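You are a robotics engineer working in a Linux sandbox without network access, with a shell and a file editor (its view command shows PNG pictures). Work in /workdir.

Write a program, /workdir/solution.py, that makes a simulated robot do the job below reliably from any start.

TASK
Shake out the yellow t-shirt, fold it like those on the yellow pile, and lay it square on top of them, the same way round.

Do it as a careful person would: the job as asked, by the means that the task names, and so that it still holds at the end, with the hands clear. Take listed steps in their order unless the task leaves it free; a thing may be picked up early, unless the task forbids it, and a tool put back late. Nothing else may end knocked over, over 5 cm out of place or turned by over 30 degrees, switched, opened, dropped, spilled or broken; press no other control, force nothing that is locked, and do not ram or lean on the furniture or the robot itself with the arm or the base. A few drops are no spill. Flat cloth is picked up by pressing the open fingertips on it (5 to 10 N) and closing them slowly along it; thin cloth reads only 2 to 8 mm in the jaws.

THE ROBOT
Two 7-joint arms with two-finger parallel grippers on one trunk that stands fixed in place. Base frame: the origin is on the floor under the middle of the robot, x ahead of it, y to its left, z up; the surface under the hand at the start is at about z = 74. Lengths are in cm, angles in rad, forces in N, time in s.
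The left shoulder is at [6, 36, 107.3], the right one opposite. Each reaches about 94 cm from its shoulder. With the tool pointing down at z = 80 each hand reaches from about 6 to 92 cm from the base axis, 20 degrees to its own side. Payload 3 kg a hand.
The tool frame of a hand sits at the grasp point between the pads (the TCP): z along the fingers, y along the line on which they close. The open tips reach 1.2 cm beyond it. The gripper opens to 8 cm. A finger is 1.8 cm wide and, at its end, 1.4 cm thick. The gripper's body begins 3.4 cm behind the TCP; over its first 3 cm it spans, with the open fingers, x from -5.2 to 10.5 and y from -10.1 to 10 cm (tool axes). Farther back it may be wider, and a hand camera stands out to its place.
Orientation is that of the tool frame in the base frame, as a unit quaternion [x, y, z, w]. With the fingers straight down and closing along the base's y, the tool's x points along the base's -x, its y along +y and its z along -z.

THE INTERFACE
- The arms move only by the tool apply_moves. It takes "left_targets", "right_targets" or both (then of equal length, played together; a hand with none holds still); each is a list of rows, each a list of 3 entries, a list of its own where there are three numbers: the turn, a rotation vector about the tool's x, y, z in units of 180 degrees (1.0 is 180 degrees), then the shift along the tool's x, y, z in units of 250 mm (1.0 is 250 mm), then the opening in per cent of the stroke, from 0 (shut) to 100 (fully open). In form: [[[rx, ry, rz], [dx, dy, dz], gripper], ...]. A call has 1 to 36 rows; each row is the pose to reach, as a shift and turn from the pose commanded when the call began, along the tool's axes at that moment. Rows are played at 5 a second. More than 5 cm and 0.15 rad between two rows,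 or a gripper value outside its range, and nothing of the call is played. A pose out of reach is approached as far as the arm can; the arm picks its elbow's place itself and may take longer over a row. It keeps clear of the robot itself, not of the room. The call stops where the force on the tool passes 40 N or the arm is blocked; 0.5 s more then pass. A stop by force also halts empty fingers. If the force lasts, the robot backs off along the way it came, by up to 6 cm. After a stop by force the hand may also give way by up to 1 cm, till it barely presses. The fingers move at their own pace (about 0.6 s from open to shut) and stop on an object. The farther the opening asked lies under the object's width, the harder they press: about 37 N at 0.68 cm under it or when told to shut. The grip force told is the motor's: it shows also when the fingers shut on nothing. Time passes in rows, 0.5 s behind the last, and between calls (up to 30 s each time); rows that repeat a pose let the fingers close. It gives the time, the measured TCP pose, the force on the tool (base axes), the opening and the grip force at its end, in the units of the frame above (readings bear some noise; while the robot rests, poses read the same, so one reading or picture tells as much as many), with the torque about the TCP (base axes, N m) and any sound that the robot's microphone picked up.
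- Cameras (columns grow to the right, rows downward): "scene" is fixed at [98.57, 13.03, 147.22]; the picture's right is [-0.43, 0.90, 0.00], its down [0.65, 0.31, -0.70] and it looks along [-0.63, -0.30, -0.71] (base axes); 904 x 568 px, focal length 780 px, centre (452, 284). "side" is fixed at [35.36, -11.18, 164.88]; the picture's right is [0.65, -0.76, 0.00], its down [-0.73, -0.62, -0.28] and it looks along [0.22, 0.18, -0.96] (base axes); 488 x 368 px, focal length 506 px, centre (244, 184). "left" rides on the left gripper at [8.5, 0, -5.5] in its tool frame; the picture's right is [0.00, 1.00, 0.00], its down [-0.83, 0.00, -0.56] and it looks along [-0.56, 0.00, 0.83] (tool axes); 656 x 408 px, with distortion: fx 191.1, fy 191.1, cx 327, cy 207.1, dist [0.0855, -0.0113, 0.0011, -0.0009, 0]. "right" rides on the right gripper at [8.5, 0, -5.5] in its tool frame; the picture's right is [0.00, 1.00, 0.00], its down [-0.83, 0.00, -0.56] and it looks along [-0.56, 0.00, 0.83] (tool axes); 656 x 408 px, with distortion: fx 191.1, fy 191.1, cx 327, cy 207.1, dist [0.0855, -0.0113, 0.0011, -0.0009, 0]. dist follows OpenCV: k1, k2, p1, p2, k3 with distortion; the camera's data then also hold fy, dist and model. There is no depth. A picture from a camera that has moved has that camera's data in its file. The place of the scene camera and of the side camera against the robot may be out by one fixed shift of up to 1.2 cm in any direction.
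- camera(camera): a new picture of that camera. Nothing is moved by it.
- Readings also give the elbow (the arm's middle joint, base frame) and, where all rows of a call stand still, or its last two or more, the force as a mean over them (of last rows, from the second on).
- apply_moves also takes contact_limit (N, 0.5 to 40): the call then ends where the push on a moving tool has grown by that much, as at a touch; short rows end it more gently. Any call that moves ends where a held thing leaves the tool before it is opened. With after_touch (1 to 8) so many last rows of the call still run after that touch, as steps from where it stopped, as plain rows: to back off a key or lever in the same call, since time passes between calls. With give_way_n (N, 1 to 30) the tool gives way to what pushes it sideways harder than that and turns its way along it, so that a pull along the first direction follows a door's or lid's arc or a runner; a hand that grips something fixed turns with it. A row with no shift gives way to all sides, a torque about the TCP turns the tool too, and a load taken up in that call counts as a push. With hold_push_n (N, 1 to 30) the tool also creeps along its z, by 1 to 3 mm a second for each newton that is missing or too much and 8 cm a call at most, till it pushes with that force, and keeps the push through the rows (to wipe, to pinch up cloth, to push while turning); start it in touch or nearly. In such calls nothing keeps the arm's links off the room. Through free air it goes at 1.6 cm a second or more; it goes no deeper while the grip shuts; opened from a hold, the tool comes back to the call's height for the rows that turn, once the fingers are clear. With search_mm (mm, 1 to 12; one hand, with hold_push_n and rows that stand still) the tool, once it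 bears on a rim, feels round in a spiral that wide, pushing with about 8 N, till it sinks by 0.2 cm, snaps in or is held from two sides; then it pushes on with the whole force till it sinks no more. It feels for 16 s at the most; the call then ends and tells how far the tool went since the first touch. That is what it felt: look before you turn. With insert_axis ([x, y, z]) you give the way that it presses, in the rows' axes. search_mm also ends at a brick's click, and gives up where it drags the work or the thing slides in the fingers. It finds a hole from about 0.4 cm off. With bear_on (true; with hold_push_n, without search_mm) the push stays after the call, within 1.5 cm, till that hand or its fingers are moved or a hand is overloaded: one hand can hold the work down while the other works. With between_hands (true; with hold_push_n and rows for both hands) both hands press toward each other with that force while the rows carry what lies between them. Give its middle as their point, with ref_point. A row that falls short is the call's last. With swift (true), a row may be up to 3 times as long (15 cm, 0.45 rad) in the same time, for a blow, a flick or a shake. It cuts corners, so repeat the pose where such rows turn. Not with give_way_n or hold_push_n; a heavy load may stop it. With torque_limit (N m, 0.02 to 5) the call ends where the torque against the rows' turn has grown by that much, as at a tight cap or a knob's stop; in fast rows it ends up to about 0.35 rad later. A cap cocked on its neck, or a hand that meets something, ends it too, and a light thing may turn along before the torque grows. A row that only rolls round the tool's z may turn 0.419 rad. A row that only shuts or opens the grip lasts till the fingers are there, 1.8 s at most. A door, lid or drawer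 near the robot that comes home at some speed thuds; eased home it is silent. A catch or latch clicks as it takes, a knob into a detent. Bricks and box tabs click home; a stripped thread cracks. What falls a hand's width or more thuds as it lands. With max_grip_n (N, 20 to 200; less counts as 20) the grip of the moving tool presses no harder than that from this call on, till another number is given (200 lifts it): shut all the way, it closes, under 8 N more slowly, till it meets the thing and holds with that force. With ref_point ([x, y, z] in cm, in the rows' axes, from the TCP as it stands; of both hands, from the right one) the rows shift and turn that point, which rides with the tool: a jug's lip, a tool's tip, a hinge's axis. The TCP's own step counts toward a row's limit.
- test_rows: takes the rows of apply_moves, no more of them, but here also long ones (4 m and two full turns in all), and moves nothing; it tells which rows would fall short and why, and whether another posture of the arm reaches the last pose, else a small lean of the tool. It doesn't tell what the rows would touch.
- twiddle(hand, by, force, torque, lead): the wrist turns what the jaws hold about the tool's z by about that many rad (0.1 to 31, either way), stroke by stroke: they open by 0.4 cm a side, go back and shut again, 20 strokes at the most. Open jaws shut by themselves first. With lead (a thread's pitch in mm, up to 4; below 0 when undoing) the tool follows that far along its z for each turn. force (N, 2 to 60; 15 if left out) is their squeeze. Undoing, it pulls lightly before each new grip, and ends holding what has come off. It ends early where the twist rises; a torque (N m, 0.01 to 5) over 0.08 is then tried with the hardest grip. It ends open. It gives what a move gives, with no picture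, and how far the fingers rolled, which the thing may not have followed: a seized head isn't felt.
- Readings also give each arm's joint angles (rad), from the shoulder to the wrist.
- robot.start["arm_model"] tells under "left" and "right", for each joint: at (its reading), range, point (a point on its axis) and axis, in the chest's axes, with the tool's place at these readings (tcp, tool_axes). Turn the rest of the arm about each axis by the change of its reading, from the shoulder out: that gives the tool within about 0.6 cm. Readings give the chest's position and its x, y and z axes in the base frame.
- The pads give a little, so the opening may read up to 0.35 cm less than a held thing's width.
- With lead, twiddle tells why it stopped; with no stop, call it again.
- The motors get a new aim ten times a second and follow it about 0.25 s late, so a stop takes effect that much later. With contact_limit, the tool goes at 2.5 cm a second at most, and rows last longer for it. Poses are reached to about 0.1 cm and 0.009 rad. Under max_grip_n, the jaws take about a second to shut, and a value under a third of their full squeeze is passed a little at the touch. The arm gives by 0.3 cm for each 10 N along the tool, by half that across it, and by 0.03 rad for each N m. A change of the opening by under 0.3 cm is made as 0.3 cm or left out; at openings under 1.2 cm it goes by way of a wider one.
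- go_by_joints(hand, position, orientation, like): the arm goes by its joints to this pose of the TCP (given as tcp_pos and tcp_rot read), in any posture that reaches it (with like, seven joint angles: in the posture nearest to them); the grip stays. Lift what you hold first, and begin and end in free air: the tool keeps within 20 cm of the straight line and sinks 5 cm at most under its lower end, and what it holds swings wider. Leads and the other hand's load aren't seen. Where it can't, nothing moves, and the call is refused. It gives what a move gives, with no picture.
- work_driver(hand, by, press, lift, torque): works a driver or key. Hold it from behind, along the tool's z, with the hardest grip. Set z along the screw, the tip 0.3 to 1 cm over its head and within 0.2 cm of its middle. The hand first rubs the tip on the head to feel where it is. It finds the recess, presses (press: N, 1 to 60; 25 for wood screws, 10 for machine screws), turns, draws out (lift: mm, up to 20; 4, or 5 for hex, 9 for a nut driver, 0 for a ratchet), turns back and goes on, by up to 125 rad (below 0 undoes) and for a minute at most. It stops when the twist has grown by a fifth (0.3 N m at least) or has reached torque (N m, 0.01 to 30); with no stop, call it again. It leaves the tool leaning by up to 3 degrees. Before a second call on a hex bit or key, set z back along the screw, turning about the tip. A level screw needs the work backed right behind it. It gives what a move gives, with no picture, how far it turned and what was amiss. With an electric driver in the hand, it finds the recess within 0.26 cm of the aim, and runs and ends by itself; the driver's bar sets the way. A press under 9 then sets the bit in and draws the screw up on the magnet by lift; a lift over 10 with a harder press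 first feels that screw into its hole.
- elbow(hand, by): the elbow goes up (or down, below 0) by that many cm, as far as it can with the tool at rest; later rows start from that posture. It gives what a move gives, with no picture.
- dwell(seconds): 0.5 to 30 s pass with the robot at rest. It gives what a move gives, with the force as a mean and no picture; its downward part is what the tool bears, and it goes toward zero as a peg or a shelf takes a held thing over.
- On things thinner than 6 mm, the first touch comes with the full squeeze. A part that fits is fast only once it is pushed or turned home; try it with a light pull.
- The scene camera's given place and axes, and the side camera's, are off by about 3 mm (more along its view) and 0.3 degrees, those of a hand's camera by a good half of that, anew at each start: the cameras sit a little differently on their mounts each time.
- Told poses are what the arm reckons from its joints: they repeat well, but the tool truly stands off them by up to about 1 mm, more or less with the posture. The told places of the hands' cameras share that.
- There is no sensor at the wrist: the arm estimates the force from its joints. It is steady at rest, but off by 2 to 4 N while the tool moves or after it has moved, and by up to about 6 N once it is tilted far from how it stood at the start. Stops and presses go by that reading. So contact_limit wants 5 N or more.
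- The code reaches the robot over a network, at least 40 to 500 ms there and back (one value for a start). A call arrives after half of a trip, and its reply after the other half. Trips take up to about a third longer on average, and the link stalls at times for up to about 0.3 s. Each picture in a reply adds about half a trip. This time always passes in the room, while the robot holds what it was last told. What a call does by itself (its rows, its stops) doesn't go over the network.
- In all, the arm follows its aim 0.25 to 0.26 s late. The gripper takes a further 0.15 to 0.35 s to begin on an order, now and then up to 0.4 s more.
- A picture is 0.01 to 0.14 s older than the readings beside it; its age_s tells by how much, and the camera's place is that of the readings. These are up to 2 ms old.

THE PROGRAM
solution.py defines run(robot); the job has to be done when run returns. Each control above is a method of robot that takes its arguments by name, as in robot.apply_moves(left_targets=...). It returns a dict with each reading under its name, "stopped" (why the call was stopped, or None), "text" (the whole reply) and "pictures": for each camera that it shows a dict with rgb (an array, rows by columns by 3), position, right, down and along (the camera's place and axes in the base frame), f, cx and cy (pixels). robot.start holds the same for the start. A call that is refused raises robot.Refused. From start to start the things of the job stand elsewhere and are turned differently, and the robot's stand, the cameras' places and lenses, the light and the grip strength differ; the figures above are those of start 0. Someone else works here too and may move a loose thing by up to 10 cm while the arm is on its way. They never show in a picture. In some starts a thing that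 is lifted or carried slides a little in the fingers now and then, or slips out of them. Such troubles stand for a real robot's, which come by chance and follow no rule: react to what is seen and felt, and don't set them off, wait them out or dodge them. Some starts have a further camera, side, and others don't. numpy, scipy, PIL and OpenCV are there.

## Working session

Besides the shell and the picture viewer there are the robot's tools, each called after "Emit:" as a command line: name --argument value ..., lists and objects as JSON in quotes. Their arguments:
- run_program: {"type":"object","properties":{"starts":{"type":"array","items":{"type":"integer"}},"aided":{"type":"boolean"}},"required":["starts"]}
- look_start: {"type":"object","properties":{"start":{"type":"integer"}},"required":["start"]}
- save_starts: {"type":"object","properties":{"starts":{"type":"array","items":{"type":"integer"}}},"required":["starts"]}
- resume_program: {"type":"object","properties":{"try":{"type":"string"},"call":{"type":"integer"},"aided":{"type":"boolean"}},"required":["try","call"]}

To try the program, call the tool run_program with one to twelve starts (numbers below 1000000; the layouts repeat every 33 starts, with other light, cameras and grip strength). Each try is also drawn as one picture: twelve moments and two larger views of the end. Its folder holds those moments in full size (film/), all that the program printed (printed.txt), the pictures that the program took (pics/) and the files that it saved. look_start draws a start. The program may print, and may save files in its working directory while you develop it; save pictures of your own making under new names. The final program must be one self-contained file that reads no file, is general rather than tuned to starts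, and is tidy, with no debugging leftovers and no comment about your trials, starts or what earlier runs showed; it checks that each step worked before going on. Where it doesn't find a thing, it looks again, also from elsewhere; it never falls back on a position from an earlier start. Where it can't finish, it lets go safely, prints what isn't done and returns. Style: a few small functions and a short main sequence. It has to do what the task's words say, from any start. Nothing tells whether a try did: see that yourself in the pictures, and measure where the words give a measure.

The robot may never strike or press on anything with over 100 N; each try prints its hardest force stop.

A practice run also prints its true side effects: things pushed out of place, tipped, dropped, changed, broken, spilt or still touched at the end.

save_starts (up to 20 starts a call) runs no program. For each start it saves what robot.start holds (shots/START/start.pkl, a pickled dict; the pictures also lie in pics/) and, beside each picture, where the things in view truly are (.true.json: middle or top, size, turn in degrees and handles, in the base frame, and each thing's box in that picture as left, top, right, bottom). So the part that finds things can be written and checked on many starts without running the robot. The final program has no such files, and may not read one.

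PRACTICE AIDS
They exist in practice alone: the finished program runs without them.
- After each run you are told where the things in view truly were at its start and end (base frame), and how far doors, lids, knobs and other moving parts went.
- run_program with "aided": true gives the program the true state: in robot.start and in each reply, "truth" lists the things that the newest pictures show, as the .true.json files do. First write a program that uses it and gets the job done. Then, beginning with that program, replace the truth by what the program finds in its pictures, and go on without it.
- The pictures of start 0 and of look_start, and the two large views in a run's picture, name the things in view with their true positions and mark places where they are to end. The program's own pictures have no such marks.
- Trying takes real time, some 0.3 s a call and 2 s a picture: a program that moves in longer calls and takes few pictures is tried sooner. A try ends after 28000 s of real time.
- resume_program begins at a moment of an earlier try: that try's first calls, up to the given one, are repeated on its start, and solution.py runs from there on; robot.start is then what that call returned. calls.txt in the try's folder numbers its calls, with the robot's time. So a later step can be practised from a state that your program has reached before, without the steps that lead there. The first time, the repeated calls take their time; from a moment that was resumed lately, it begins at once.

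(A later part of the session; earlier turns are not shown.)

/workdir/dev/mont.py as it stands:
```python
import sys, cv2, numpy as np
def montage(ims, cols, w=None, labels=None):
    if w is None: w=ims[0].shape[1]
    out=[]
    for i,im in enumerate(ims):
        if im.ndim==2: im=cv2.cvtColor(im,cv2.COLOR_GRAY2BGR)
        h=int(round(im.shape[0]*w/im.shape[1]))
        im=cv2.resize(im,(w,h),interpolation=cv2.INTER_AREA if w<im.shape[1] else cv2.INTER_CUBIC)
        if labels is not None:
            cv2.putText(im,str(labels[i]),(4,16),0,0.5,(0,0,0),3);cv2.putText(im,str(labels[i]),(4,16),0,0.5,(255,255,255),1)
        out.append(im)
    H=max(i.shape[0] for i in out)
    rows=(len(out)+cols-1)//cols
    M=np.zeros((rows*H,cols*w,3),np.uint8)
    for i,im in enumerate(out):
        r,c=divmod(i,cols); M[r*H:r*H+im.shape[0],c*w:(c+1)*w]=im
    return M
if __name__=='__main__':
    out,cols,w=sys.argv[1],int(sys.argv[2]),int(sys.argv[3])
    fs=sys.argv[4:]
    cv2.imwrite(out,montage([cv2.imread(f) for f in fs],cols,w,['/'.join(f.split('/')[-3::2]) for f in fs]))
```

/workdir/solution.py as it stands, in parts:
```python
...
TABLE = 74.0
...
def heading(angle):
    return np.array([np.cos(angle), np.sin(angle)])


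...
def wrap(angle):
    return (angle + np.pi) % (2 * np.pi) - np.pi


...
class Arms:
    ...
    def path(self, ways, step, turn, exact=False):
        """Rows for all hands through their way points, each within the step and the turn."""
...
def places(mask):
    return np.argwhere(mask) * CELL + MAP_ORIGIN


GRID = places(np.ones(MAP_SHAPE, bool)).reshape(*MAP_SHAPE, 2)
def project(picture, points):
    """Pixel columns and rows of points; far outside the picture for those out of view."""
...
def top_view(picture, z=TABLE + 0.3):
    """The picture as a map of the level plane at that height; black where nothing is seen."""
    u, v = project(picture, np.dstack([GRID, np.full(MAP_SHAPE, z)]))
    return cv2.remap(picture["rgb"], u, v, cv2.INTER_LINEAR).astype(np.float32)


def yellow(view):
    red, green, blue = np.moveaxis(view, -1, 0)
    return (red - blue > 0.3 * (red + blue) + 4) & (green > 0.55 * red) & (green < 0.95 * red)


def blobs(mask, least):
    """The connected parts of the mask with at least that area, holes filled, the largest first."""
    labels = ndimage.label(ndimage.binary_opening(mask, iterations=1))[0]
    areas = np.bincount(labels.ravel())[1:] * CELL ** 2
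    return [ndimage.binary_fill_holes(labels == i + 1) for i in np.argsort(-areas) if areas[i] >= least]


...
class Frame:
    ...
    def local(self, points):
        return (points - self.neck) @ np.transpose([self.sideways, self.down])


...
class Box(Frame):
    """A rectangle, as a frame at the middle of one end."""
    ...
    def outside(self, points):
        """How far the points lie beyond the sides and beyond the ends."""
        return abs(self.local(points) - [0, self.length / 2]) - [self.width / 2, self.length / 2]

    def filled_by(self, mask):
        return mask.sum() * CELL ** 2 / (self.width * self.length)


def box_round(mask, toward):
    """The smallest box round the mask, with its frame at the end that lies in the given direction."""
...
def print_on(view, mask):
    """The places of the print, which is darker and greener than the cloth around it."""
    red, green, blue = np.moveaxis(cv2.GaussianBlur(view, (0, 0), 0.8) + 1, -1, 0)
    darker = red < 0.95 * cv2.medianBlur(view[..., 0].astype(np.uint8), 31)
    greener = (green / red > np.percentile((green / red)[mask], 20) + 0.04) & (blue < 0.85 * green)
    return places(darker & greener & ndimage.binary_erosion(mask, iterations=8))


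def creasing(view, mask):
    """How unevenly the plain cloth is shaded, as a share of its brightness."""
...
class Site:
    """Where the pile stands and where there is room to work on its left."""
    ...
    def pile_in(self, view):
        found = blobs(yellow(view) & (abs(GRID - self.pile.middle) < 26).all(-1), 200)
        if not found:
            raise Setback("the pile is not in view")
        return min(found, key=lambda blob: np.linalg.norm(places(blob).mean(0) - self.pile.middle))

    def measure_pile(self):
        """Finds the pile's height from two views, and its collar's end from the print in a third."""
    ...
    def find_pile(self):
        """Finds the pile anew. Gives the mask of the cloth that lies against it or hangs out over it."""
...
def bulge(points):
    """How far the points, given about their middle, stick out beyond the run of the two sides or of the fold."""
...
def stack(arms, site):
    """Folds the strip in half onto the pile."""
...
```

Emit:
run_program --starts '[167,170,173,174,178,181,183,186,187,192,182,172]' --aided false

```text
start 167: the program ran to its end; ended at 205 s after 101 calls; force stops 0; side effects: none; picture: runs/038_start167/film.png
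truly, at the start (base frame, cm): yellow t-shirt middle [63.8, 0.1, 77.0], its own corners (two of the hem, then the upper outer ends) [[55.9, -1.2, 74.2], [64.0, -3.0, 74.5], [66.3, -8.2, 74.1], [55.1, 5.9, 74.1]], the middle of its top edge [73.8, 2.0, 74.9], 17% lying open; folded yellow t-shirt middle [56.0, -43.3, 77.1], turned -89.0 degrees; folded yellow t-shirt middle [56.8, -42.8, 75.0], turned -91.0 degrees; potted nerve plant middle [39.0, 46.5, 77.3], turned -90.0 degrees
truly, at the end (base frame, cm): yellow t-shirt middle [53.9, -43.3, 79.6], its own corners (two of the hem, then the upper outer ends) [[64.9, -41.3, 79.6], [64.5, -45.0, 79.8], [58.3, -41.2, 79.5], [60.1, -45.3, 81.6]], the middle of its top edge [65.9, -43.7, 78.9], 26% lying open; potted nerve plant middle [39.0, 46.5, 77.3], turned -90.0 degrees; potted moss middle [39.0, 54.0, 76.5], turned -90.0 degrees; glasshouse roof middle [49.0, 54.0, 77.3], turned -90.0 degrees; folded yellow t-shirt middle [55.1, -43.2, 77.1], turned -90.0 degrees; folded yellow t-shirt middle [56.0, -43.5, 75.0], turned -91.0 degrees; eaves frame middle [63.0, 54.0, 74.5], turned -90.0 degrees

start 170: the program ran to its end; ended at 295 s after 120 calls; force stops 0; side effects: none; picture: runs/038_start170/film.png
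truly, at the start (base frame, cm): yellow t-shirt middle [50.1, 12.8, 77.0], its own corners (two of the hem, then the upper outer ends) [[42.3, 14.7, 74.2], [49.1, 9.9, 74.5], [49.2, 4.2, 74.1], [44.3, 21.6, 74.1]], the middle of its top edge [60.1, 10.7, 74.9], 18% lying open; folded yellow t-shirt middle [46.0, -28.3, 77.1], turned -89.0 degrees; folded yellow t-shirt middle [46.8, -27.8, 75.0], turned -91.0 degrees; potted nerve plant middle [29.0, 61.5, 77.3], turned -90.0 degrees
truly, at the end (base frame, cm): yellow t-shirt middle [44.0, -28.9, 79.8], its own corners (two of the hem, then the upper outer ends) [[54.7, -22.1, 78.3], [53.1, -29.9, 79.3], [50.8, -26.0, 80.2], [48.1, -33.7, 79.8]], the middle of its top edge [56.7, -28.1, 78.3], 26% lying open; potted nerve plant middle [29.0, 61.5, 77.3], turned -90.0 degrees; glasshouse roof middle [39.0, 69.0, 77.3], turned -90.0 degrees; folded yellow t-shirt middle [46.0, -28.3, 77.1], turned -89.0 degrees; potted moss middle [29.0, 69.0, 76.5], turned -90.0 degrees; eaves frame middle [53.0, 69.0, 74.5], turned -90.0 degrees; folded yellow t-shirt middle [46.8, -27.8, 75.0], turned -91.0 degrees; little tamper middle [40.3, -71.9, 74.7], turned -180.0 degrees; tool block middle [55.5, -71.5, 76.0], turned -90.0 degrees

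start 173: the program ran to its end; ended at 444 s after 194 calls; force stops 0; side effects: none; picture: runs/038_start173/film.png
truly, at the start (base frame, cm): yellow t-shirt middle [58.6, -3.2, 77.0], its own corners (two of the hem, then the upper outer ends) [[50.8, -1.2, 74.2], [57.5, -6.1, 74.5], [57.5, -11.8, 74.1], [53.0, 5.6, 74.1]], the middle of its top edge [68.5, -5.6, 74.9], 18% lying open; folded yellow t-shirt middle [56.0, -43.3, 77.1], turned -89.0 degrees; folded yellow t-shirt middle [56.8, -42.8, 75.0], turned -91.0 degrees; eaves frame middle [63.0, 54.0, 74.5], turned -90.0 degrees; glasshouse roof middle [49.0, 54.0, 77.3], turned -90.0 degrees
truly, at the end (base frame, cm): yellow t-shirt middle [53.9, -43.8, 79.6], its own corners (two of the hem, then the upper outer ends) [[65.7, -38.7, 78.3], [61.3, -51.3, 79.3], [58.9, -47.7, 78.8], [59.0, -45.9, 81.0]], the middle of its top edge [65.6, -44.1, 78.3], 27% lying open; potted nerve plant middle [39.0, 46.5, 77.3], turned -90.0 degrees; potted moss middle [39.0, 54.0, 76.5], turned -90.0 degrees; glasshouse roof middle [49.0, 54.0, 77.3], turned -90.0 degrees; folded yellow t-shirt middle [55.3, -43.4, 77.1], turned -90.0 degrees; folded yellow t-shirt middle [56.2, -43.6, 75.0], turned -92.0 degrees; eaves frame middle [63.0, 54.0, 74.5], turned -90.0 degrees

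start 174: the program ran to its end; ended at 481 s after 200 calls; force stops 0; side effects: none; picture: runs/038_start174/film.png
truly, at the start (base frame, cm): yellow t-shirt middle [62.5, 6.7, 77.0], its own corners (two of the hem, then the upper outer ends) [[54.4, 7.5, 74.2], [61.8, 3.7, 74.5], [62.6, -2.0, 74.1], [55.6, 14.6, 74.1]], the middle of its top edge [72.6, 5.8, 74.9], 18% lying open; folded yellow t-shirt middle [56.0, -43.3, 77.1], turned -89.0 degrees; folded yellow t-shirt middle [56.8, -42.8, 75.0], turned -91.0 degrees; potted nerve plant middle [39.0, 46.5, 77.3], turned -90.0 degrees
truly, at the end (base frame, cm): yellow t-shirt middle [54.9, -44.3, 79.5], its own corners (two of the hem, then the upper outer ends) [[65.2, -35.2, 78.7], [66.6, -47.3, 78.6], [59.4, -40.0, 79.4], [60.3, -48.4, 80.0]], the middle of its top edge [66.9, -45.2, 78.5], 27% lying open; potted nerve plant middle [39.0, 46.5, 77.3], turned -90.0 degrees; potted moss middle [39.0, 54.0, 76.5], turned -90.0 degrees; glasshouse roof middle [49.0, 54.0, 77.3], turned -90.0 degrees; folded yellow t-shirt middle [56.1, -43.3, 77.1], turned -86.0 degrees; folded yellow t-shirt middle [57.4, -43.2, 75.0], turned -87.0 degrees; eaves frame middle [63.0, 54.0, 74.5], turned -90.0 degrees

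start 178: the program ran to its end; ended at 703 s after 302 calls; force stops 2, the hardest at 40 N; side effects: none; picture: runs/038_start178/film.png
truly, at the start (base frame, cm): yellow t-shirt middle [64.5, 18.8, 77.0], its own corners (two of the hem, then the upper outer ends) [[56.6, 19.9, 74.2], [63.8, 15.8, 74.5], [64.4, 10.1, 74.1], [58.0, 27.0, 74.1]], the middle of its top edge [74.7, 17.5, 74.9], 18% lying open; folded yellow t-shirt middle [56.0, -28.3, 77.1], turned -89.0 degrees; folded yellow t-shirt middle [56.8, -27.8, 75.0], turned -91.0 degrees; potted nerve plant middle [39.0, 61.5, 77.3], turned -90.0 degrees
truly, at the end (base frame, cm): yellow t-shirt middle [55.3, -28.4, 79.4], its own corners (two of the hem, then the upper outer ends) [[66.5, -20.2, 78.7], [67.3, -33.8, 78.8], [61.0, -26.8, 78.7], [60.6, -33.2, 79.7]], the middle of its top edge [67.5, -27.5, 78.3], 27% lying open; potted nerve plant middle [39.0, 61.5, 77.3], turned -90.0 degrees; potted moss middle [39.0, 69.0, 76.5], turned -90.0 degrees; glasshouse roof middle [49.0, 69.0, 77.3], turned -90.0 degrees; folded yellow t-shirt middle [55.9, -28.3, 77.1], turned -89.0 degrees; folded yellow t-shirt middle [56.8, -27.8, 75.0], turned -91.0 degrees

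start 181: the program ran to its end; ended at 1072 s after 410 calls; force stops 1, the hardest at 40 N; side effects: none; picture: runs/038_start181/film.png
truly, at the start (base frame, cm): yellow t-shirt middle [56.7, 20.8, 77.0], its own corners (two of the hem, then the upper outer ends) [[50.4, 25.8, 74.2], [54.5, 18.6, 74.5], [52.1, 13.5, 74.1], [55.2, 31.2, 74.1]], the middle of its top edge [64.7, 14.6, 74.9], 18% lying open; folded yellow t-shirt middle [51.0, -18.3, 77.1], turned -89.0 degrees; folded yellow t-shirt middle [51.8, -17.8, 75.0], turned -91.0 degrees; potted nerve plant middle [34.0, 71.5, 77.3], turned -90.0 degrees
truly, at the end (base frame, cm): yellow t-shirt middle [49.6, -18.9, 79.3], its own corners (two of the hem, then the upper outer ends) [[60.0, -12.3, 78.7], [61.3, -24.3, 79.0], [53.9, -14.9, 78.7], [55.1, -22.9, 79.6]], the middle of its top edge [62.3, -20.0, 78.7], 29% lying open; potted nerve plant middle [34.0, 71.5, 77.3], turned -90.0 degrees; little tamper middle [45.3, -61.9, 74.7], turned -180.0 degrees; glasshouse roof middle [44.0, 79.0, 77.3], turned -90.0 degrees; little spade middle [40.7, -63.4, 74.7], turned -180.0 degrees; potted moss middle [34.0, 79.0, 76.5], turned -90.0 degrees; little brush middle [36.1, -63.6, 74.7], turned -180.0 degrees; little dibber middle [49.9, -62.5, 74.7], turned -180.0 degrees; little rake middle [31.5, -62.9, 74.7], turned -180.0 degrees; tool block middle [60.5, -61.5, 76.0], turned -90.0 degrees

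start 183: the program ran to its end; ended at 231 s after 99 calls; force stops 0; side effects: none; picture: runs/038_start183/film.png
truly, at the start (base frame, cm): yellow t-shirt middle [61.0, 18.0, 77.0], its own corners (two of the hem, then the upper outer ends) [[53.2, 19.9, 74.2], [59.9, 15.1, 74.5], [59.9, 9.4, 74.1], [55.4, 26.8, 74.1]], the middle of its top edge [71.0, 15.7, 74.9], 18% lying open; folded yellow t-shirt middle [56.0, -23.3, 77.1], turned -89.0 degrees; potted nerve plant middle [39.0, 66.5, 77.3], turned -90.0 degrees; folded yellow t-shirt middle [56.8, -22.8, 75.0], turned -91.0 degrees; potted moss middle [39.0, 74.0, 76.5], turned -90.0 degrees
truly, at the end (base frame, cm): yellow t-shirt middle [55.0, -23.9, 79.4], its own corners (two of the hem, then the upper outer ends) [[66.4, -18.3, 78.3], [65.1, -29.7, 79.3], [61.6, -25.5, 78.9], [58.8, -27.2, 79.6]], the middle of its top edge [67.7, -22.4, 78.2], 29% lying open; potted nerve plant middle [39.0, 66.5, 77.3], turned -90.0 degrees; potted moss middle [39.0, 74.0, 76.5], turned -90.0 degrees; glasshouse roof middle [49.0, 74.0, 77.3], turned -90.0 degrees; little tamper middle [50.3, -66.9, 74.7], turned -180.0 degrees; little brush middle [41.1, -68.6, 74.7], turned -180.0 degrees; little rake middle [36.5, -67.9, 74.7], turned -180.0 degrees; little spade middle [45.7, -68.4, 74.7], turned -180.0 degrees; little dibber middle [54.9, -67.5, 74.7], turned -180.0 degrees; folded yellow t-shirt middle [56.0, -23.3, 77.1], turned -89.0 degrees

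start 186: the program ran to its end; ended at 1186 s after 480 calls; force stops 0; side effects: none; picture: runs/038_start186/film.png
truly, at the start (base frame, cm): yellow t-shirt middle [59.5, 2.1, 77.0], its own corners (two of the hem, then the upper outer ends) [[53.3, 7.2, 74.2], [57.3, -0.1, 74.5], [54.8, -5.2, 74.1], [58.2, 12.5, 74.1]], the middle of its top edge [67.4, -4.3, 74.9], 18% lying open; folded yellow t-shirt middle [56.0, -43.3, 77.1], turned -89.0 degrees; folded yellow t-shirt middle [56.8, -42.8, 75.0], turned -91.0 degrees; potted nerve plant middle [39.0, 46.5, 77.3], turned -90.0 degrees; eaves frame middle [63.0, 54.0, 74.5], turned -90.0 degrees; glasshouse roof middle [49.0, 54.0, 77.3], turned -90.0 degrees; potted moss middle [39.0, 54.0, 76.5], turned -90.0 degrees
truly, at the end (base frame, cm): yellow t-shirt middle [53.9, -43.6, 79.5], its own corners (two of the hem, then the upper outer ends) [[65.0, -39.1, 79.2], [62.9, -53.4, 78.8], [58.4, -45.5, 78.9], [58.7, -43.8, 81.2]], the middle of its top edge [65.8, -44.8, 78.3], 28% lying open; potted nerve plant middle [39.0, 46.5, 77.3], turned -90.0 degrees; potted moss middle [39.0, 54.0, 76.5], turned -90.0 degrees; glasshouse roof middle [49.0, 54.0, 77.3], turned -90.0 degrees; folded yellow t-shirt middle [54.9, -43.3, 77.1], turned -94.0 degrees; folded yellow t-shirt middle [55.6, -44.0, 75.0], turned -95.0 degrees; eaves frame middle [63.0, 54.0, 74.5], turned -90.0 degrees

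start 187: the program ran to its end; ended at 198 s after 78 calls; force stops 0; side effects: none; picture: runs/038_start187/film.png
truly, at the start (base frame, cm): yellow t-shirt middle [63.6, 12.3, 77.0], its own corners (two of the hem, then the upper outer ends) [[55.6, 11.4, 74.2], [63.6, 9.3, 74.5], [65.6, 3.9, 74.1], [55.1, 18.6, 74.1]], the middle of its top edge [73.7, 13.7, 74.9], 18% lying open; folded yellow t-shirt middle [56.0, -33.3, 77.1], turned -89.0 degrees; potted nerve plant middle [39.0, 56.5, 77.3], turned -90.0 degrees; folded yellow t-shirt middle [56.8, -32.8, 75.0], turned -91.0 degrees; glasshouse roof middle [49.0, 64.0, 77.3], turned -90.0 degrees; eaves frame middle [63.0, 64.0, 74.5], turned -90.0 degrees; potted moss middle [39.0, 64.0, 76.5], turned -90.0 degrees
truly, at the end (base frame, cm): yellow t-shirt middle [54.8, -34.3, 79.6], its own corners (two of the hem, then the upper outer ends) [[66.6, -28.1, 78.3], [64.0, -38.0, 79.0], [58.5, -34.8, 78.9], [59.4, -38.3, 80.8]], the middle of its top edge [66.9, -35.1, 78.3], 27% lying open; potted nerve plant middle [39.0, 56.5, 77.3], turned -90.0 degrees; potted moss middle [39.0, 64.0, 76.5], turned -90.0 degrees; glasshouse roof middle [49.0, 64.0, 77.3], turned -90.0 degrees; folded yellow t-shirt middle [56.0, -33.3, 77.1], turned -89.0 degrees; folded yellow t-shirt middle [56.8, -32.8, 75.0], turned -91.0 degrees; eaves frame middle [63.0, 64.0, 74.5], turned -90.0 degrees

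start 192: the program ran to its end; ended at 625 s after 243 calls; force stops 0; side effects: none; picture: runs/038_start192/film.png
truly, at the start (base frame, cm): yellow t-shirt middle [67.5, 6.5, 77.0], its own corners (two of the hem, then the upper outer ends) [[60.9, 11.1, 74.2], [65.4, 4.2, 74.5], [63.4, -1.1, 74.1], [65.4, 16.8, 74.1]], the middle of its top edge [75.9, 0.8, 74.9], 18% lying open; folded yellow t-shirt middle [61.0, -38.3, 77.1], turned -89.0 degrees; folded yellow t-shirt middle [61.8, -37.8, 75.0], turned -91.0 degrees; potted nerve plant middle [44.0, 51.5, 77.3], turned -90.0 degrees
truly, at the end (base frame, cm): yellow t-shirt middle [58.9, -39.1, 79.6], its own corners (two of the hem, then the upper outer ends) [[70.7, -36.6, 78.5], [68.6, -43.4, 79.4], [65.0, -41.7, 80.2], [62.2, -43.0, 80.8]], the middle of its top edge [70.9, -40.1, 78.3], 27% lying open; potted nerve plant middle [44.0, 51.5, 77.3], turned -90.0 degrees; potted moss middle [44.0, 59.0, 76.5], turned -90.0 degrees; glasshouse roof middle [54.0, 59.0, 77.3], turned -90.0 degrees; folded yellow t-shirt middle [59.9, -38.5, 77.1], turned -92.0 degrees; folded yellow t-shirt middle [60.7, -39.0, 75.0], turned -93.0 degrees

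start 182: the program ran to its end; ended at 263 s after 129 calls; force stops 0; side effects: none; picture: runs/038_start182/film.png
truly, at the start (base frame, cm): yellow t-shirt middle [74.4, 12.8, 77.0], its own corners (two of the hem, then the upper outer ends) [[68.1, 17.8, 74.2], [72.2, 10.6, 74.5], [69.8, 5.4, 74.1], [72.9, 23.2, 74.1]], the middle of its top edge [82.4, 6.5, 74.9], 18% lying open; folded yellow t-shirt middle [76.0, -33.3, 77.1], turned -89.0 degrees; folded yellow t-shirt middle [76.8, -32.8, 75.0], turned -91.0 degrees
truly, at the end (base frame, cm): yellow t-shirt middle [77.6, -34.4, 79.7], its own corners (two of the hem, then the upper outer ends) [[86.1, -30.0, 78.3], [85.1, -32.8, 79.2], [85.8, -30.3, 79.2], [82.2, -36.3, 80.5]], the middle of its top edge [91.1, -32.0, 78.2], 27% lying open; potted nerve plant middle [59.0, 56.5, 77.3], turned -90.0 degrees; potted moss middle [59.0, 64.0, 76.5], turned -90.0 degrees

start 172: the program ran to its end; ended at 222 s after 99 calls; force stops 0; side effects: none; picture: runs/038_start172/film.png
truly, at the start (base frame, cm): yellow t-shirt middle [47.3, 28.9, 77.0], its own corners (two of the hem, then the upper outer ends) [[39.2, 29.2, 74.2], [46.8, 25.9, 74.5], [47.9, 20.3, 74.1], [39.9, 36.4, 74.1]], the middle of its top edge [57.4, 28.6, 74.9], 18% lying open; folded yellow t-shirt middle [46.0, -13.3, 77.1], turned -89.0 degrees; folded yellow t-shirt middle [46.8, -12.8, 75.0], turned -91.0 degrees; potted nerve plant middle [29.0, 76.5, 77.3], turned -90.0 degrees
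truly, at the end (base frame, cm): yellow t-shirt middle [45.2, -13.6, 79.3], its own corners (two of the hem, then the upper outer ends) [[57.0, -5.4, 78.3], [55.5, -18.2, 78.9], [52.1, -16.8, 79.8], [48.8, -17.5, 79.7]], the middle of its top edge [57.7, -12.2, 78.2], 29% lying open; little tamper middle [40.3, -56.9, 74.7], turned -180.0 degrees; little dibber middle [44.9, -57.5, 74.7], turned -180.0 degrees; tool block middle [55.5, -56.5, 76.0], turned -90.0 degrees; potted nerve plant middle [29.0, 76.5, 77.3], turned -90.0 degrees; little spade middle [35.7, -58.4, 74.7], turned -180.0 degrees; little brush middle [31.1, -58.6, 74.7], turned -180.0 degrees; little rake middle [26.5, -57.9, 74.7], turned -180.0 degrees; glasshouse roof middle [39.0, 84.0, 77.3], turned -90.0 degrees; potted moss middle [29.0, 84.0, 76.5], turned -90.0 degrees; eaves frame middle [53.0, 84.0, 74.5], turned -90.0 degrees
```

```bash
cd /workdir; for d in runs/038_*; do echo "$d: $(cat $d/printed.txt | head -5)"; done; ls runs/038_start182/pics | tail -30; ls runs/038_start182/film; cat runs/038_start182/pics/$(ls runs/038_start182/pics | tail -2 | head -1)
```

```text
runs/038_start167: 
runs/038_start170: 
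runs/038_start172: 
runs/038_start173: 
runs/038_start174: 
runs/038_start178: 
runs/038_start181: 
runs/038_start182: 
runs/038_start183: 
runs/038_start186: 
runs/038_start187: 
runs/038_start192: 
039_right.json
039_right.png
048_right.json
048_right.png
060_left.json
060_left.png
061_right.json
061_right.png
075_left.json
075_left.png
076_right.json
076_right.png
080_right.json
080_right.png
098_right.json
098_right.png
108_right.json
108_right.png
116_right.json
116_right.png
118_left.json
118_left.png
119_right.json
119_right.png
133_right.json
133_right.png
139_right.json
139_right.png
156_right.json
156_right.png
00_0s.png
01_20s.png
02_40s.png
03_53s.png
04_75s.png
05_97s.png
06_121s.png
07_144s.png
08_171s.png
09_193s.png
10_229s.png
11_263s.png
{"position": [70.1, -33.41, 116.24], "right": [0.0015, 1.0, 0.0033], "down": [0.9042, -0.0028, 0.4271], "along": [0.4271, 0.0023, -0.9042], "f": 191.1, "cx": 327.0, "cy": 207.1, "fy": 191.1, "dist": [0.0855, -0.0113, 0.0011, -0.0009, 0], "model": "radial", "age_s": 0.101}
```

View /workdir/runs/038_start182/film.png

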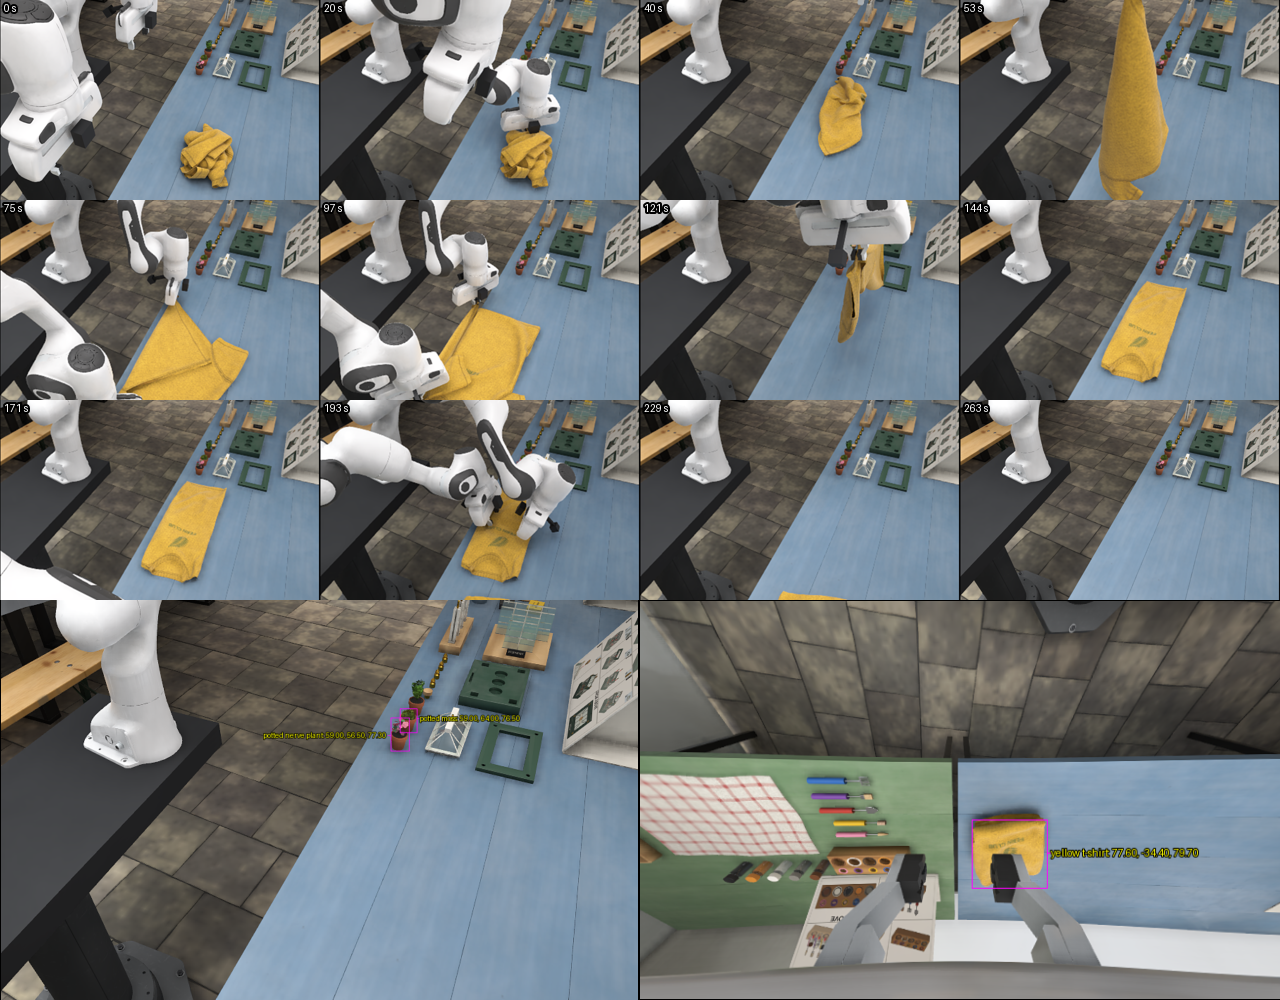

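```bash
cd /workdir && cat > /tmp/final2.py <<'E'
import sys,glob,os,re,json,ast; sys.path.insert(0,'/workdir/dev'); os.chdir('/tmp')
from mont import montage
exec(open('/workdir/solution.py').read())
def load(f):
    p={k:(np.array(v) if isinstance(v,list) else v) for k,v in json.load(open(f[:-3]+'json')).items() if k!='truth'}
    p['rgb']=cv2.imread(f)[...,::-1].copy(); return p
tops=[];raw=[];lab=[]
for d in sorted(glob.glob(f'/workdir/runs/{sys.argv[1]}_*')):
    f=sorted(glob.glob(d+'/pics/*_right.png'))[-1]; p=load(f)
    v=top_view(p,79.3); b=blobs(yellow(v)&(GRID[...,0]<100),200); mask=min(b,key=lambda b:np.linalg.norm(places(b).mean(0)-p['position'][:2])); pm=places(mask).mean(0)
    box=box_round(mask,heading(0))
    print(d[14:],os.path.basename(f),np.round(box.middle,1),round(box.width,1),round(box.length,1),round(np.degrees(wrap(box.angle-np.pi)),1),round(box.filled_by(mask),3),'crease',round(100*float(creasing(v,mask)),2))
    g=np.stack(np.meshgrid(np.arange(17,-17,-0.1),np.arange(17,-17,-0.1),indexing='ij'),-1)+pm
    u,w=project(p,np.dstack([g,np.full(g.shape[:2],79.3)])); tops.append(cv2.remap(p['rgb'],u,w,cv2.INTER_CUBIC)[...,::-1].copy()); lab.append(d[14:])
cv2.imwrite('/workdir/viz/f_top.png',montage(tops,4,labels=lab))
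E
python3 /tmp/final2.py 038
```

```text
038_start167 124_right.png [ 54.5 -43.1] 20.1 24.3 0.0 0.936 crease 2.4
038_start170 144_right.png [ 44.9 -28.6] 20.5 24.0 0.0 0.938 crease 2.98
038_start172 118_right.png [ 45.6 -13.3] 22.3 24.1 0.0 0.932 crease 2.33
038_start173 230_right.png [ 54.3 -43.9] 21.4 23.9 -1.4 0.932 crease 2.44
038_start174 235_right.png [ 55.4 -44.3] 21.1 24.1 5.3 0.927 crease 2.88
038_start178 344_right.png [ 55.9 -28. ] 21.3 24.5 0.0 0.918 crease 2.51
038_start181 458_right.png [ 50.4 -18.8] 22.5 24.3 1.3 0.914 crease 2.64
038_start182 156_right.png [ 78.6 -33.4] 20.9 25.1 11.3 0.918 crease 2.71
038_start183 119_right.png [ 55.7 -23.3] 22.3 24.3 0.0 0.923 crease 2.87
038_start186 533_right.png [ 54.2 -43.7] 22.3 23.7 -8.1 0.923 crease 2.5
038_start187 095_right.png [ 55.6 -34. ] 20.8 24.1 -0.0 0.955 crease 2.63
038_start192 283_right.png [ 59.4 -39.1] 20.7 24.3 -6.8 0.94 crease 2.4
```

View /workdir/viz/f_top.png

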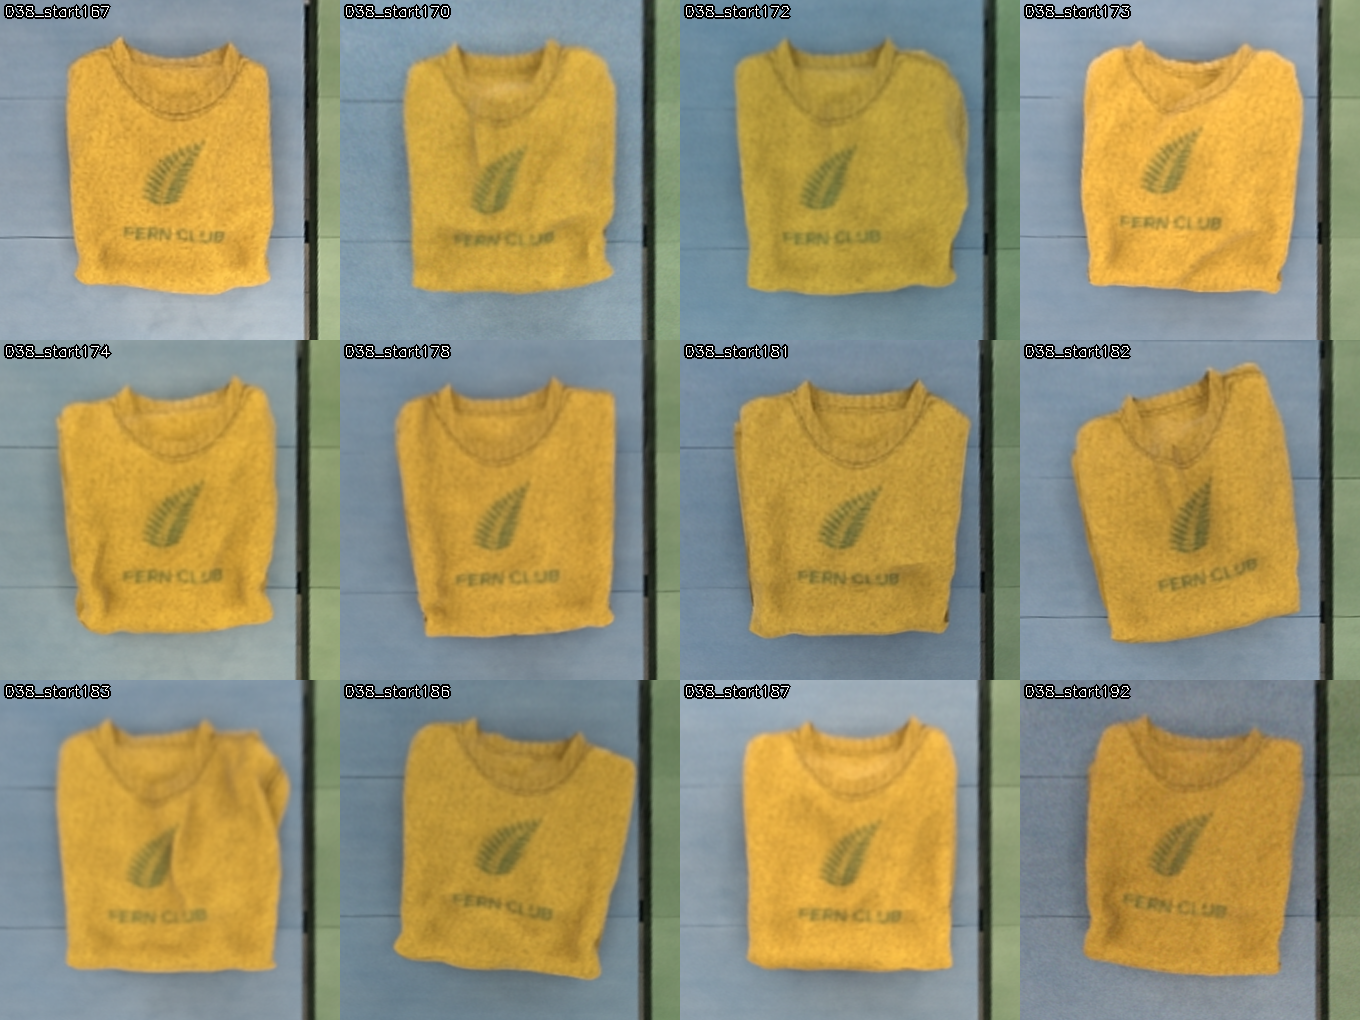

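```bash
cd /workdir && cat > /tmp/seq.py <<'E'
import sys,glob,os,re,json,ast; sys.path.insert(0,'/workdir/dev'); os.chdir('/tmp')
from mont import montage
exec(open('/workdir/solution.py').read())
def load(f):
    p={k:(np.array(v) if isinstance(v,list) else v) for k,v in json.load(open(f[:-3]+'json')).items() if k!='truth'}
    p['rgb']=cv2.imread(f)[...,::-1].copy(); return p
d=glob.glob(f'/workdir/runs/{sys.argv[1]}')[0]; ims=[];lab=[]; cx,cy=float(sys.argv[2]),float(sys.argv[3])
for f in sorted(glob.glob(d+'/pics/*_right.png'))[1:]:
    p=load(f)
    g=np.stack(np.meshgrid(np.arange(cx+36,cx-26,-0.5),np.arange(cy+85,cy-18,-0.5),indexing='ij'),-1)
    u,w=project(p,np.dstack([g,np.full(g.shape[:2],74.5)])); ims.append(cv2.remap(p['rgb'],u,w,cv2.INTER_LINEAR)[...,::-1].copy()); lab.append(os.path.basename(f)[:3])
cv2.imwrite(f'/workdir/viz/{sys.argv[4]}.png',montage(ims,8,labels=lab)); print(len(ims))
E
python3 /tmp/seq.py 038_start186 56 -43 s186; python3 /tmp/seq.py 038_start181 51 -18 s181
```

```text
67
56
```

View /workdir/viz/s186.png

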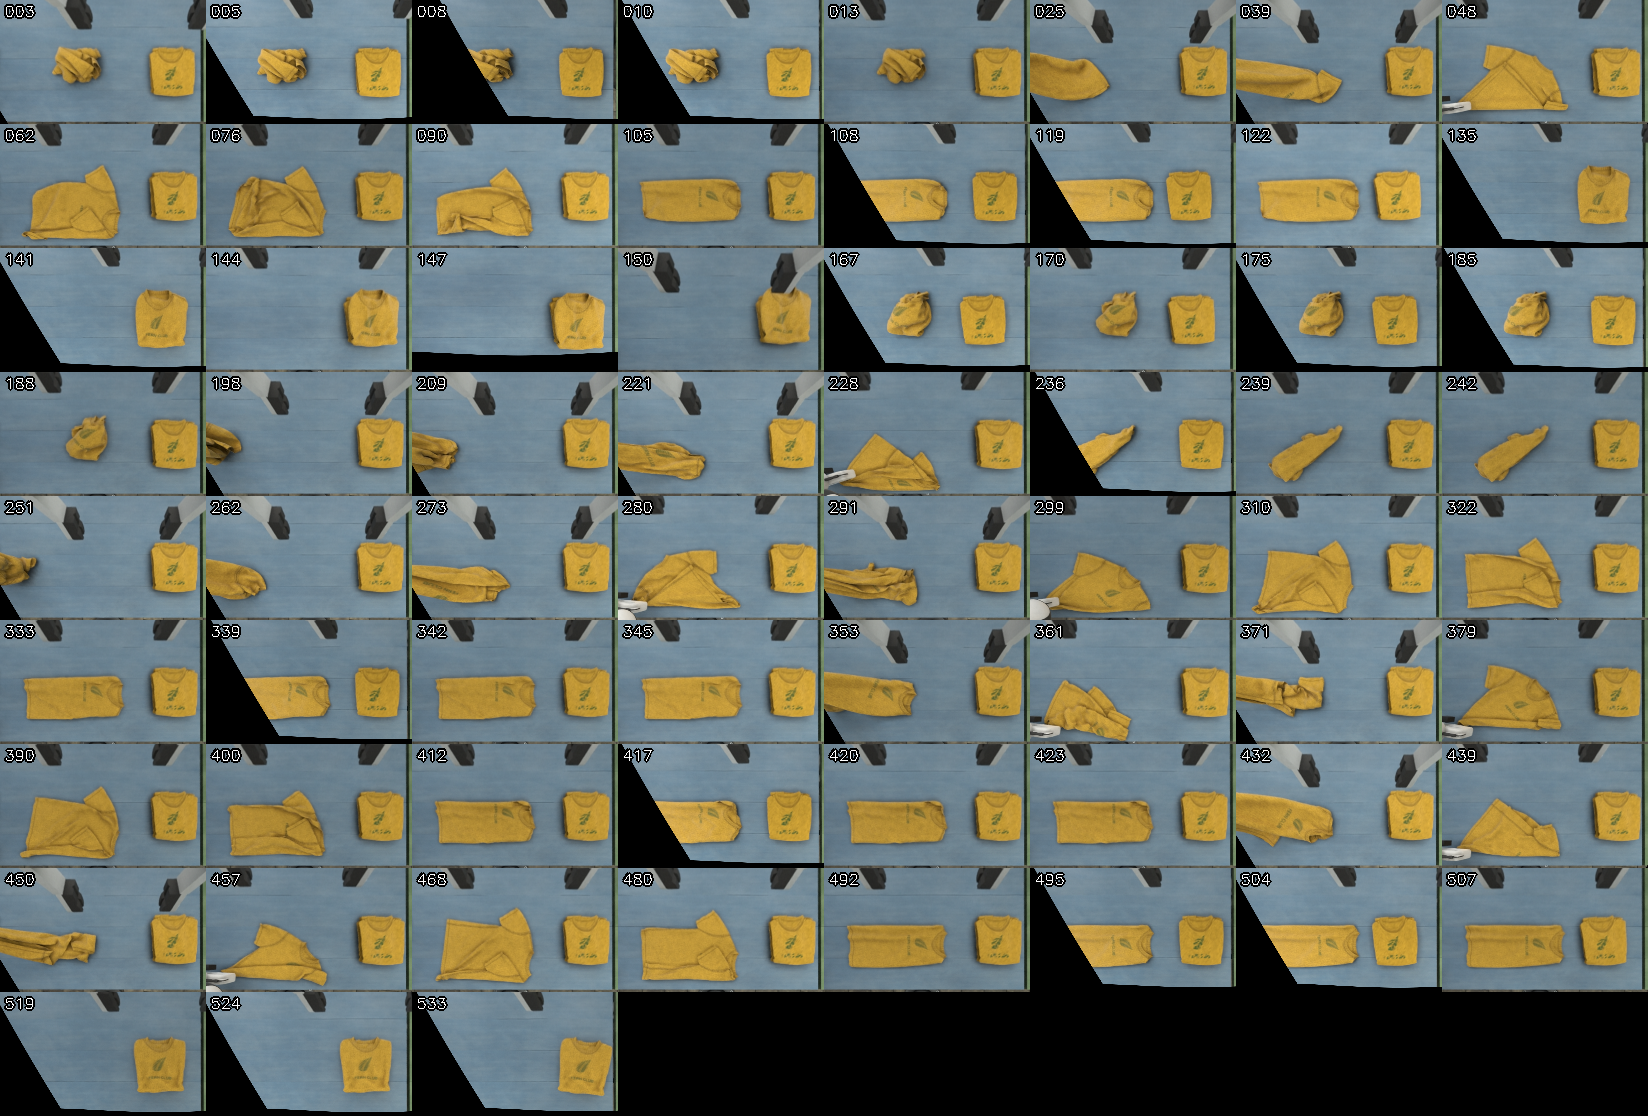

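View /workdir/viz/s181.png

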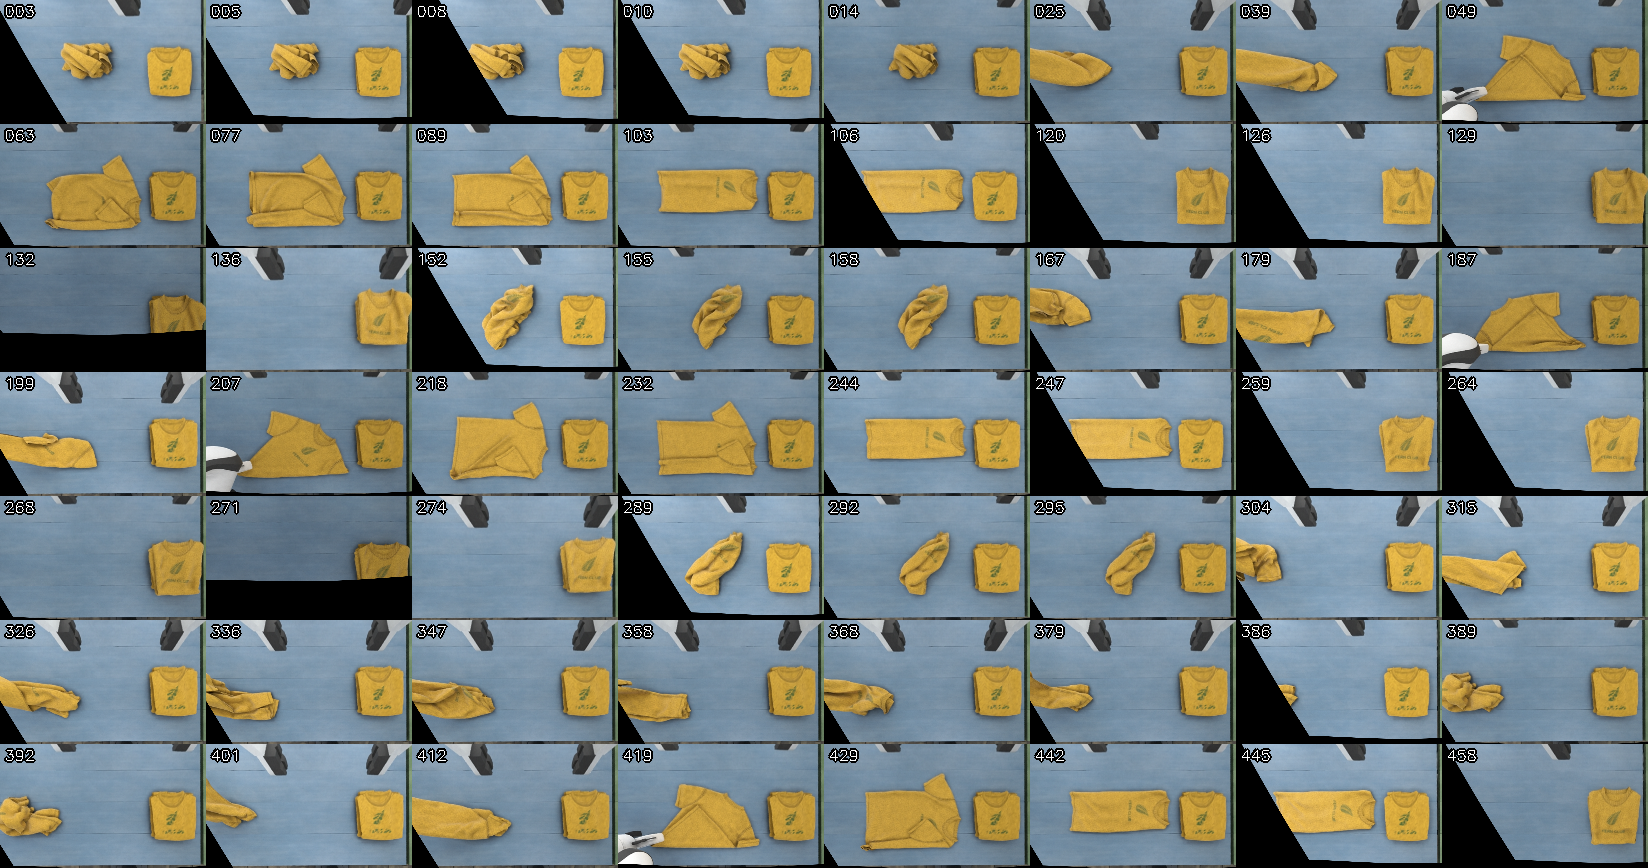

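```bash
cd /workdir && cat > /tmp/rej.py <<'E'
import sys,glob,os,re,json,ast; sys.path.insert(0,'/workdir/dev'); os.chdir('/tmp')
from mont import montage
exec(open('/workdir/solution.py').read())
def load(f):
    p={k:(np.array(v) if isinstance(v,list) else v) for k,v in json.load(open(f[:-3]+'json')).items() if k!='truth'}
    p['rgb']=cv2.imread(f)[...,::-1].copy(); return p
ims=[];lab=[]
for d in sorted(glob.glob(f'/workdir/runs/{sys.argv[1]}_*')):
    fs=sorted(glob.glob(d+'/pics/*_right.png'))[1:]
    class A:
        def __init__(s): s.q=[]
        def look_from(s,poses): return [s.q.pop(0)]
    site=Site.__new__(Site); site.arms=A(); site.slid=True
    p0=load(fs[3]); site.pile=Box(p0['position'][:2]+[8.5-2,0],np.pi,20,23)
    site.arms.q=[load(f) for f in fs[1:4]]; site.measure_pile(); was=False; out=[]
    for f in fs[4:]:
        p=load(f)
        if os.path.exists(f.replace('right','left').replace(os.path.basename(f)[:3],f'{int(os.path.basename(f)[:3])-1:03d}',1)) and False: continue
        if abs(p['position'][2]-116.2)>0.8 or np.linalg.norm(p['position'][:2]+[6.5,0]-site.pile.middle)>24: continue
        v=top_view(p,TABLE+site.height+1.5)
        try: mask=site.pile_in(v)
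        except Setback: continue
        marks=print_on(v,mask); loc=site.pile.local(marks).mean(0) if len(marks) else [0,0]
        # is the shirt on it: text of fern club is thinner
        others=blobs(yellow(v)&(GRID[...,0]<100)&(abs(GRID[...,1])<70)&(GRID[...,1]>site.pile.middle[1]+14),30)
        if others:
            was=False; site.arms.q=[p]; site.find_pile(); continue
        if was: continue
        was=True
        pile=site.pile; pts=places(mask); local=pile.local(pts)-[0,pile.length/2]
        o=pile.outside(pts).max(0); c=100*creasing(v,mask)
        print(d[14:],os.path.basename(f)[:3],'out',o.round(1),'wide',round(np.ptp(local[:,0])-pile.width,1),'bulge',round(bulge(local),1),'marks',len(marks),np.round(loc,1),'crease',round(float(c),2),round(float(100*site.creasing),2))
        g=np.stack(np.meshgrid(np.arange(17,-17,-0.125),np.arange(17,-17,-0.125),indexing='ij'),-1)+pile.middle
        u,w=project(p,np.dstack([g,np.full(g.shape[:2],79.3)])); ims.append(cv2.remap(p['rgb'],u,w,cv2.INTER_CUBIC)[...,::-1].copy()); lab.append(d[23:]+' '+os.path.basename(f)[:3])
cv2.imwrite('/workdir/viz/rej.png',montage(ims,6,labels=lab))
E
python3 /tmp/rej.py 038
```

```text
038_start167 113 out [0.9 1.4] wide 0.5 bulge 0.7 marks 440 [-0.5 13.5] crease 2.32 2.8
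038_start170 144 out [0.2 1.6] wide 0.3 bulge 0.4 marks 451 [-1.1 14.8] crease 2.98 2.69
038_start172 118 out [1.3 1.4] wide 2.3 bulge 0.3 marks 463 [-2.4 14.2] crease 2.33 2.81
038_start173 217 out [4.3 1.5] wide 1.1 bulge 0.2 marks 430 [-5.7 13.3] crease 2.17 2.61
038_start174 220 out [0.9 1.3] wide 1.0 bulge 0.4 marks 436 [ 0.1 13.9] crease 2.78 2.68
038_start178 094 out [1.4 1.9] wide 1.2 bulge 1.5 marks 443 [ 0.1 13.6] crease 2.59 2.67
038_start178 154 out [-0.4 -0.3] wide -0.8 bulge 0.3 marks 496 [-0.9 14.9] crease 2.7 2.67
038_start178 344 out [0.7 1.6] wide 1.1 bulge 0.6 marks 458 [-0.9 13.9] crease 2.51 2.67
038_start181 126 out [2.1 1.4] wide 2.7 bulge 1.2 marks 468 [-1.8 14.8] crease 3.58 2.76
038_start181 259 out [1.9 1.1] wide 3.8 bulge 1.5 marks 437 [-0.5 13.4] crease 3.02 2.76
038_start181 458 out [1.9 1.3] wide 2.6 bulge 1.0 marks 446 [-0.2 14.1] crease 2.65 2.76
038_start182 133 out [0.7 2.2] wide 0.4 bulge 0.3 marks 425 [ 0.3 14.1] crease 2.77 2.82
038_start183 119 out [1.7 1.4] wide 2.8 bulge 1.1 marks 404 [-2.  14.2] crease 2.88 2.54
038_start186 141 out [1.3 1.7] wide 2.5 bulge 0.6 marks 398 [-2.2 14.8] crease 3.11 2.73
038_start186 524 out [1.1 1. ] wide 2.2 bulge 0.7 marks 426 [-0.4 12.3] crease 2.65 2.73
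038_start187 095 out [0.8 1.2] wide 0.6 bulge 0.2 marks 424 [ 0.2 13.7] crease 2.65 2.53
038_start192 269 out [5.7 1.5] wide 0.6 bulge 0.5 marks 452 [-6.5 13.5] crease 2.39 2.7
```

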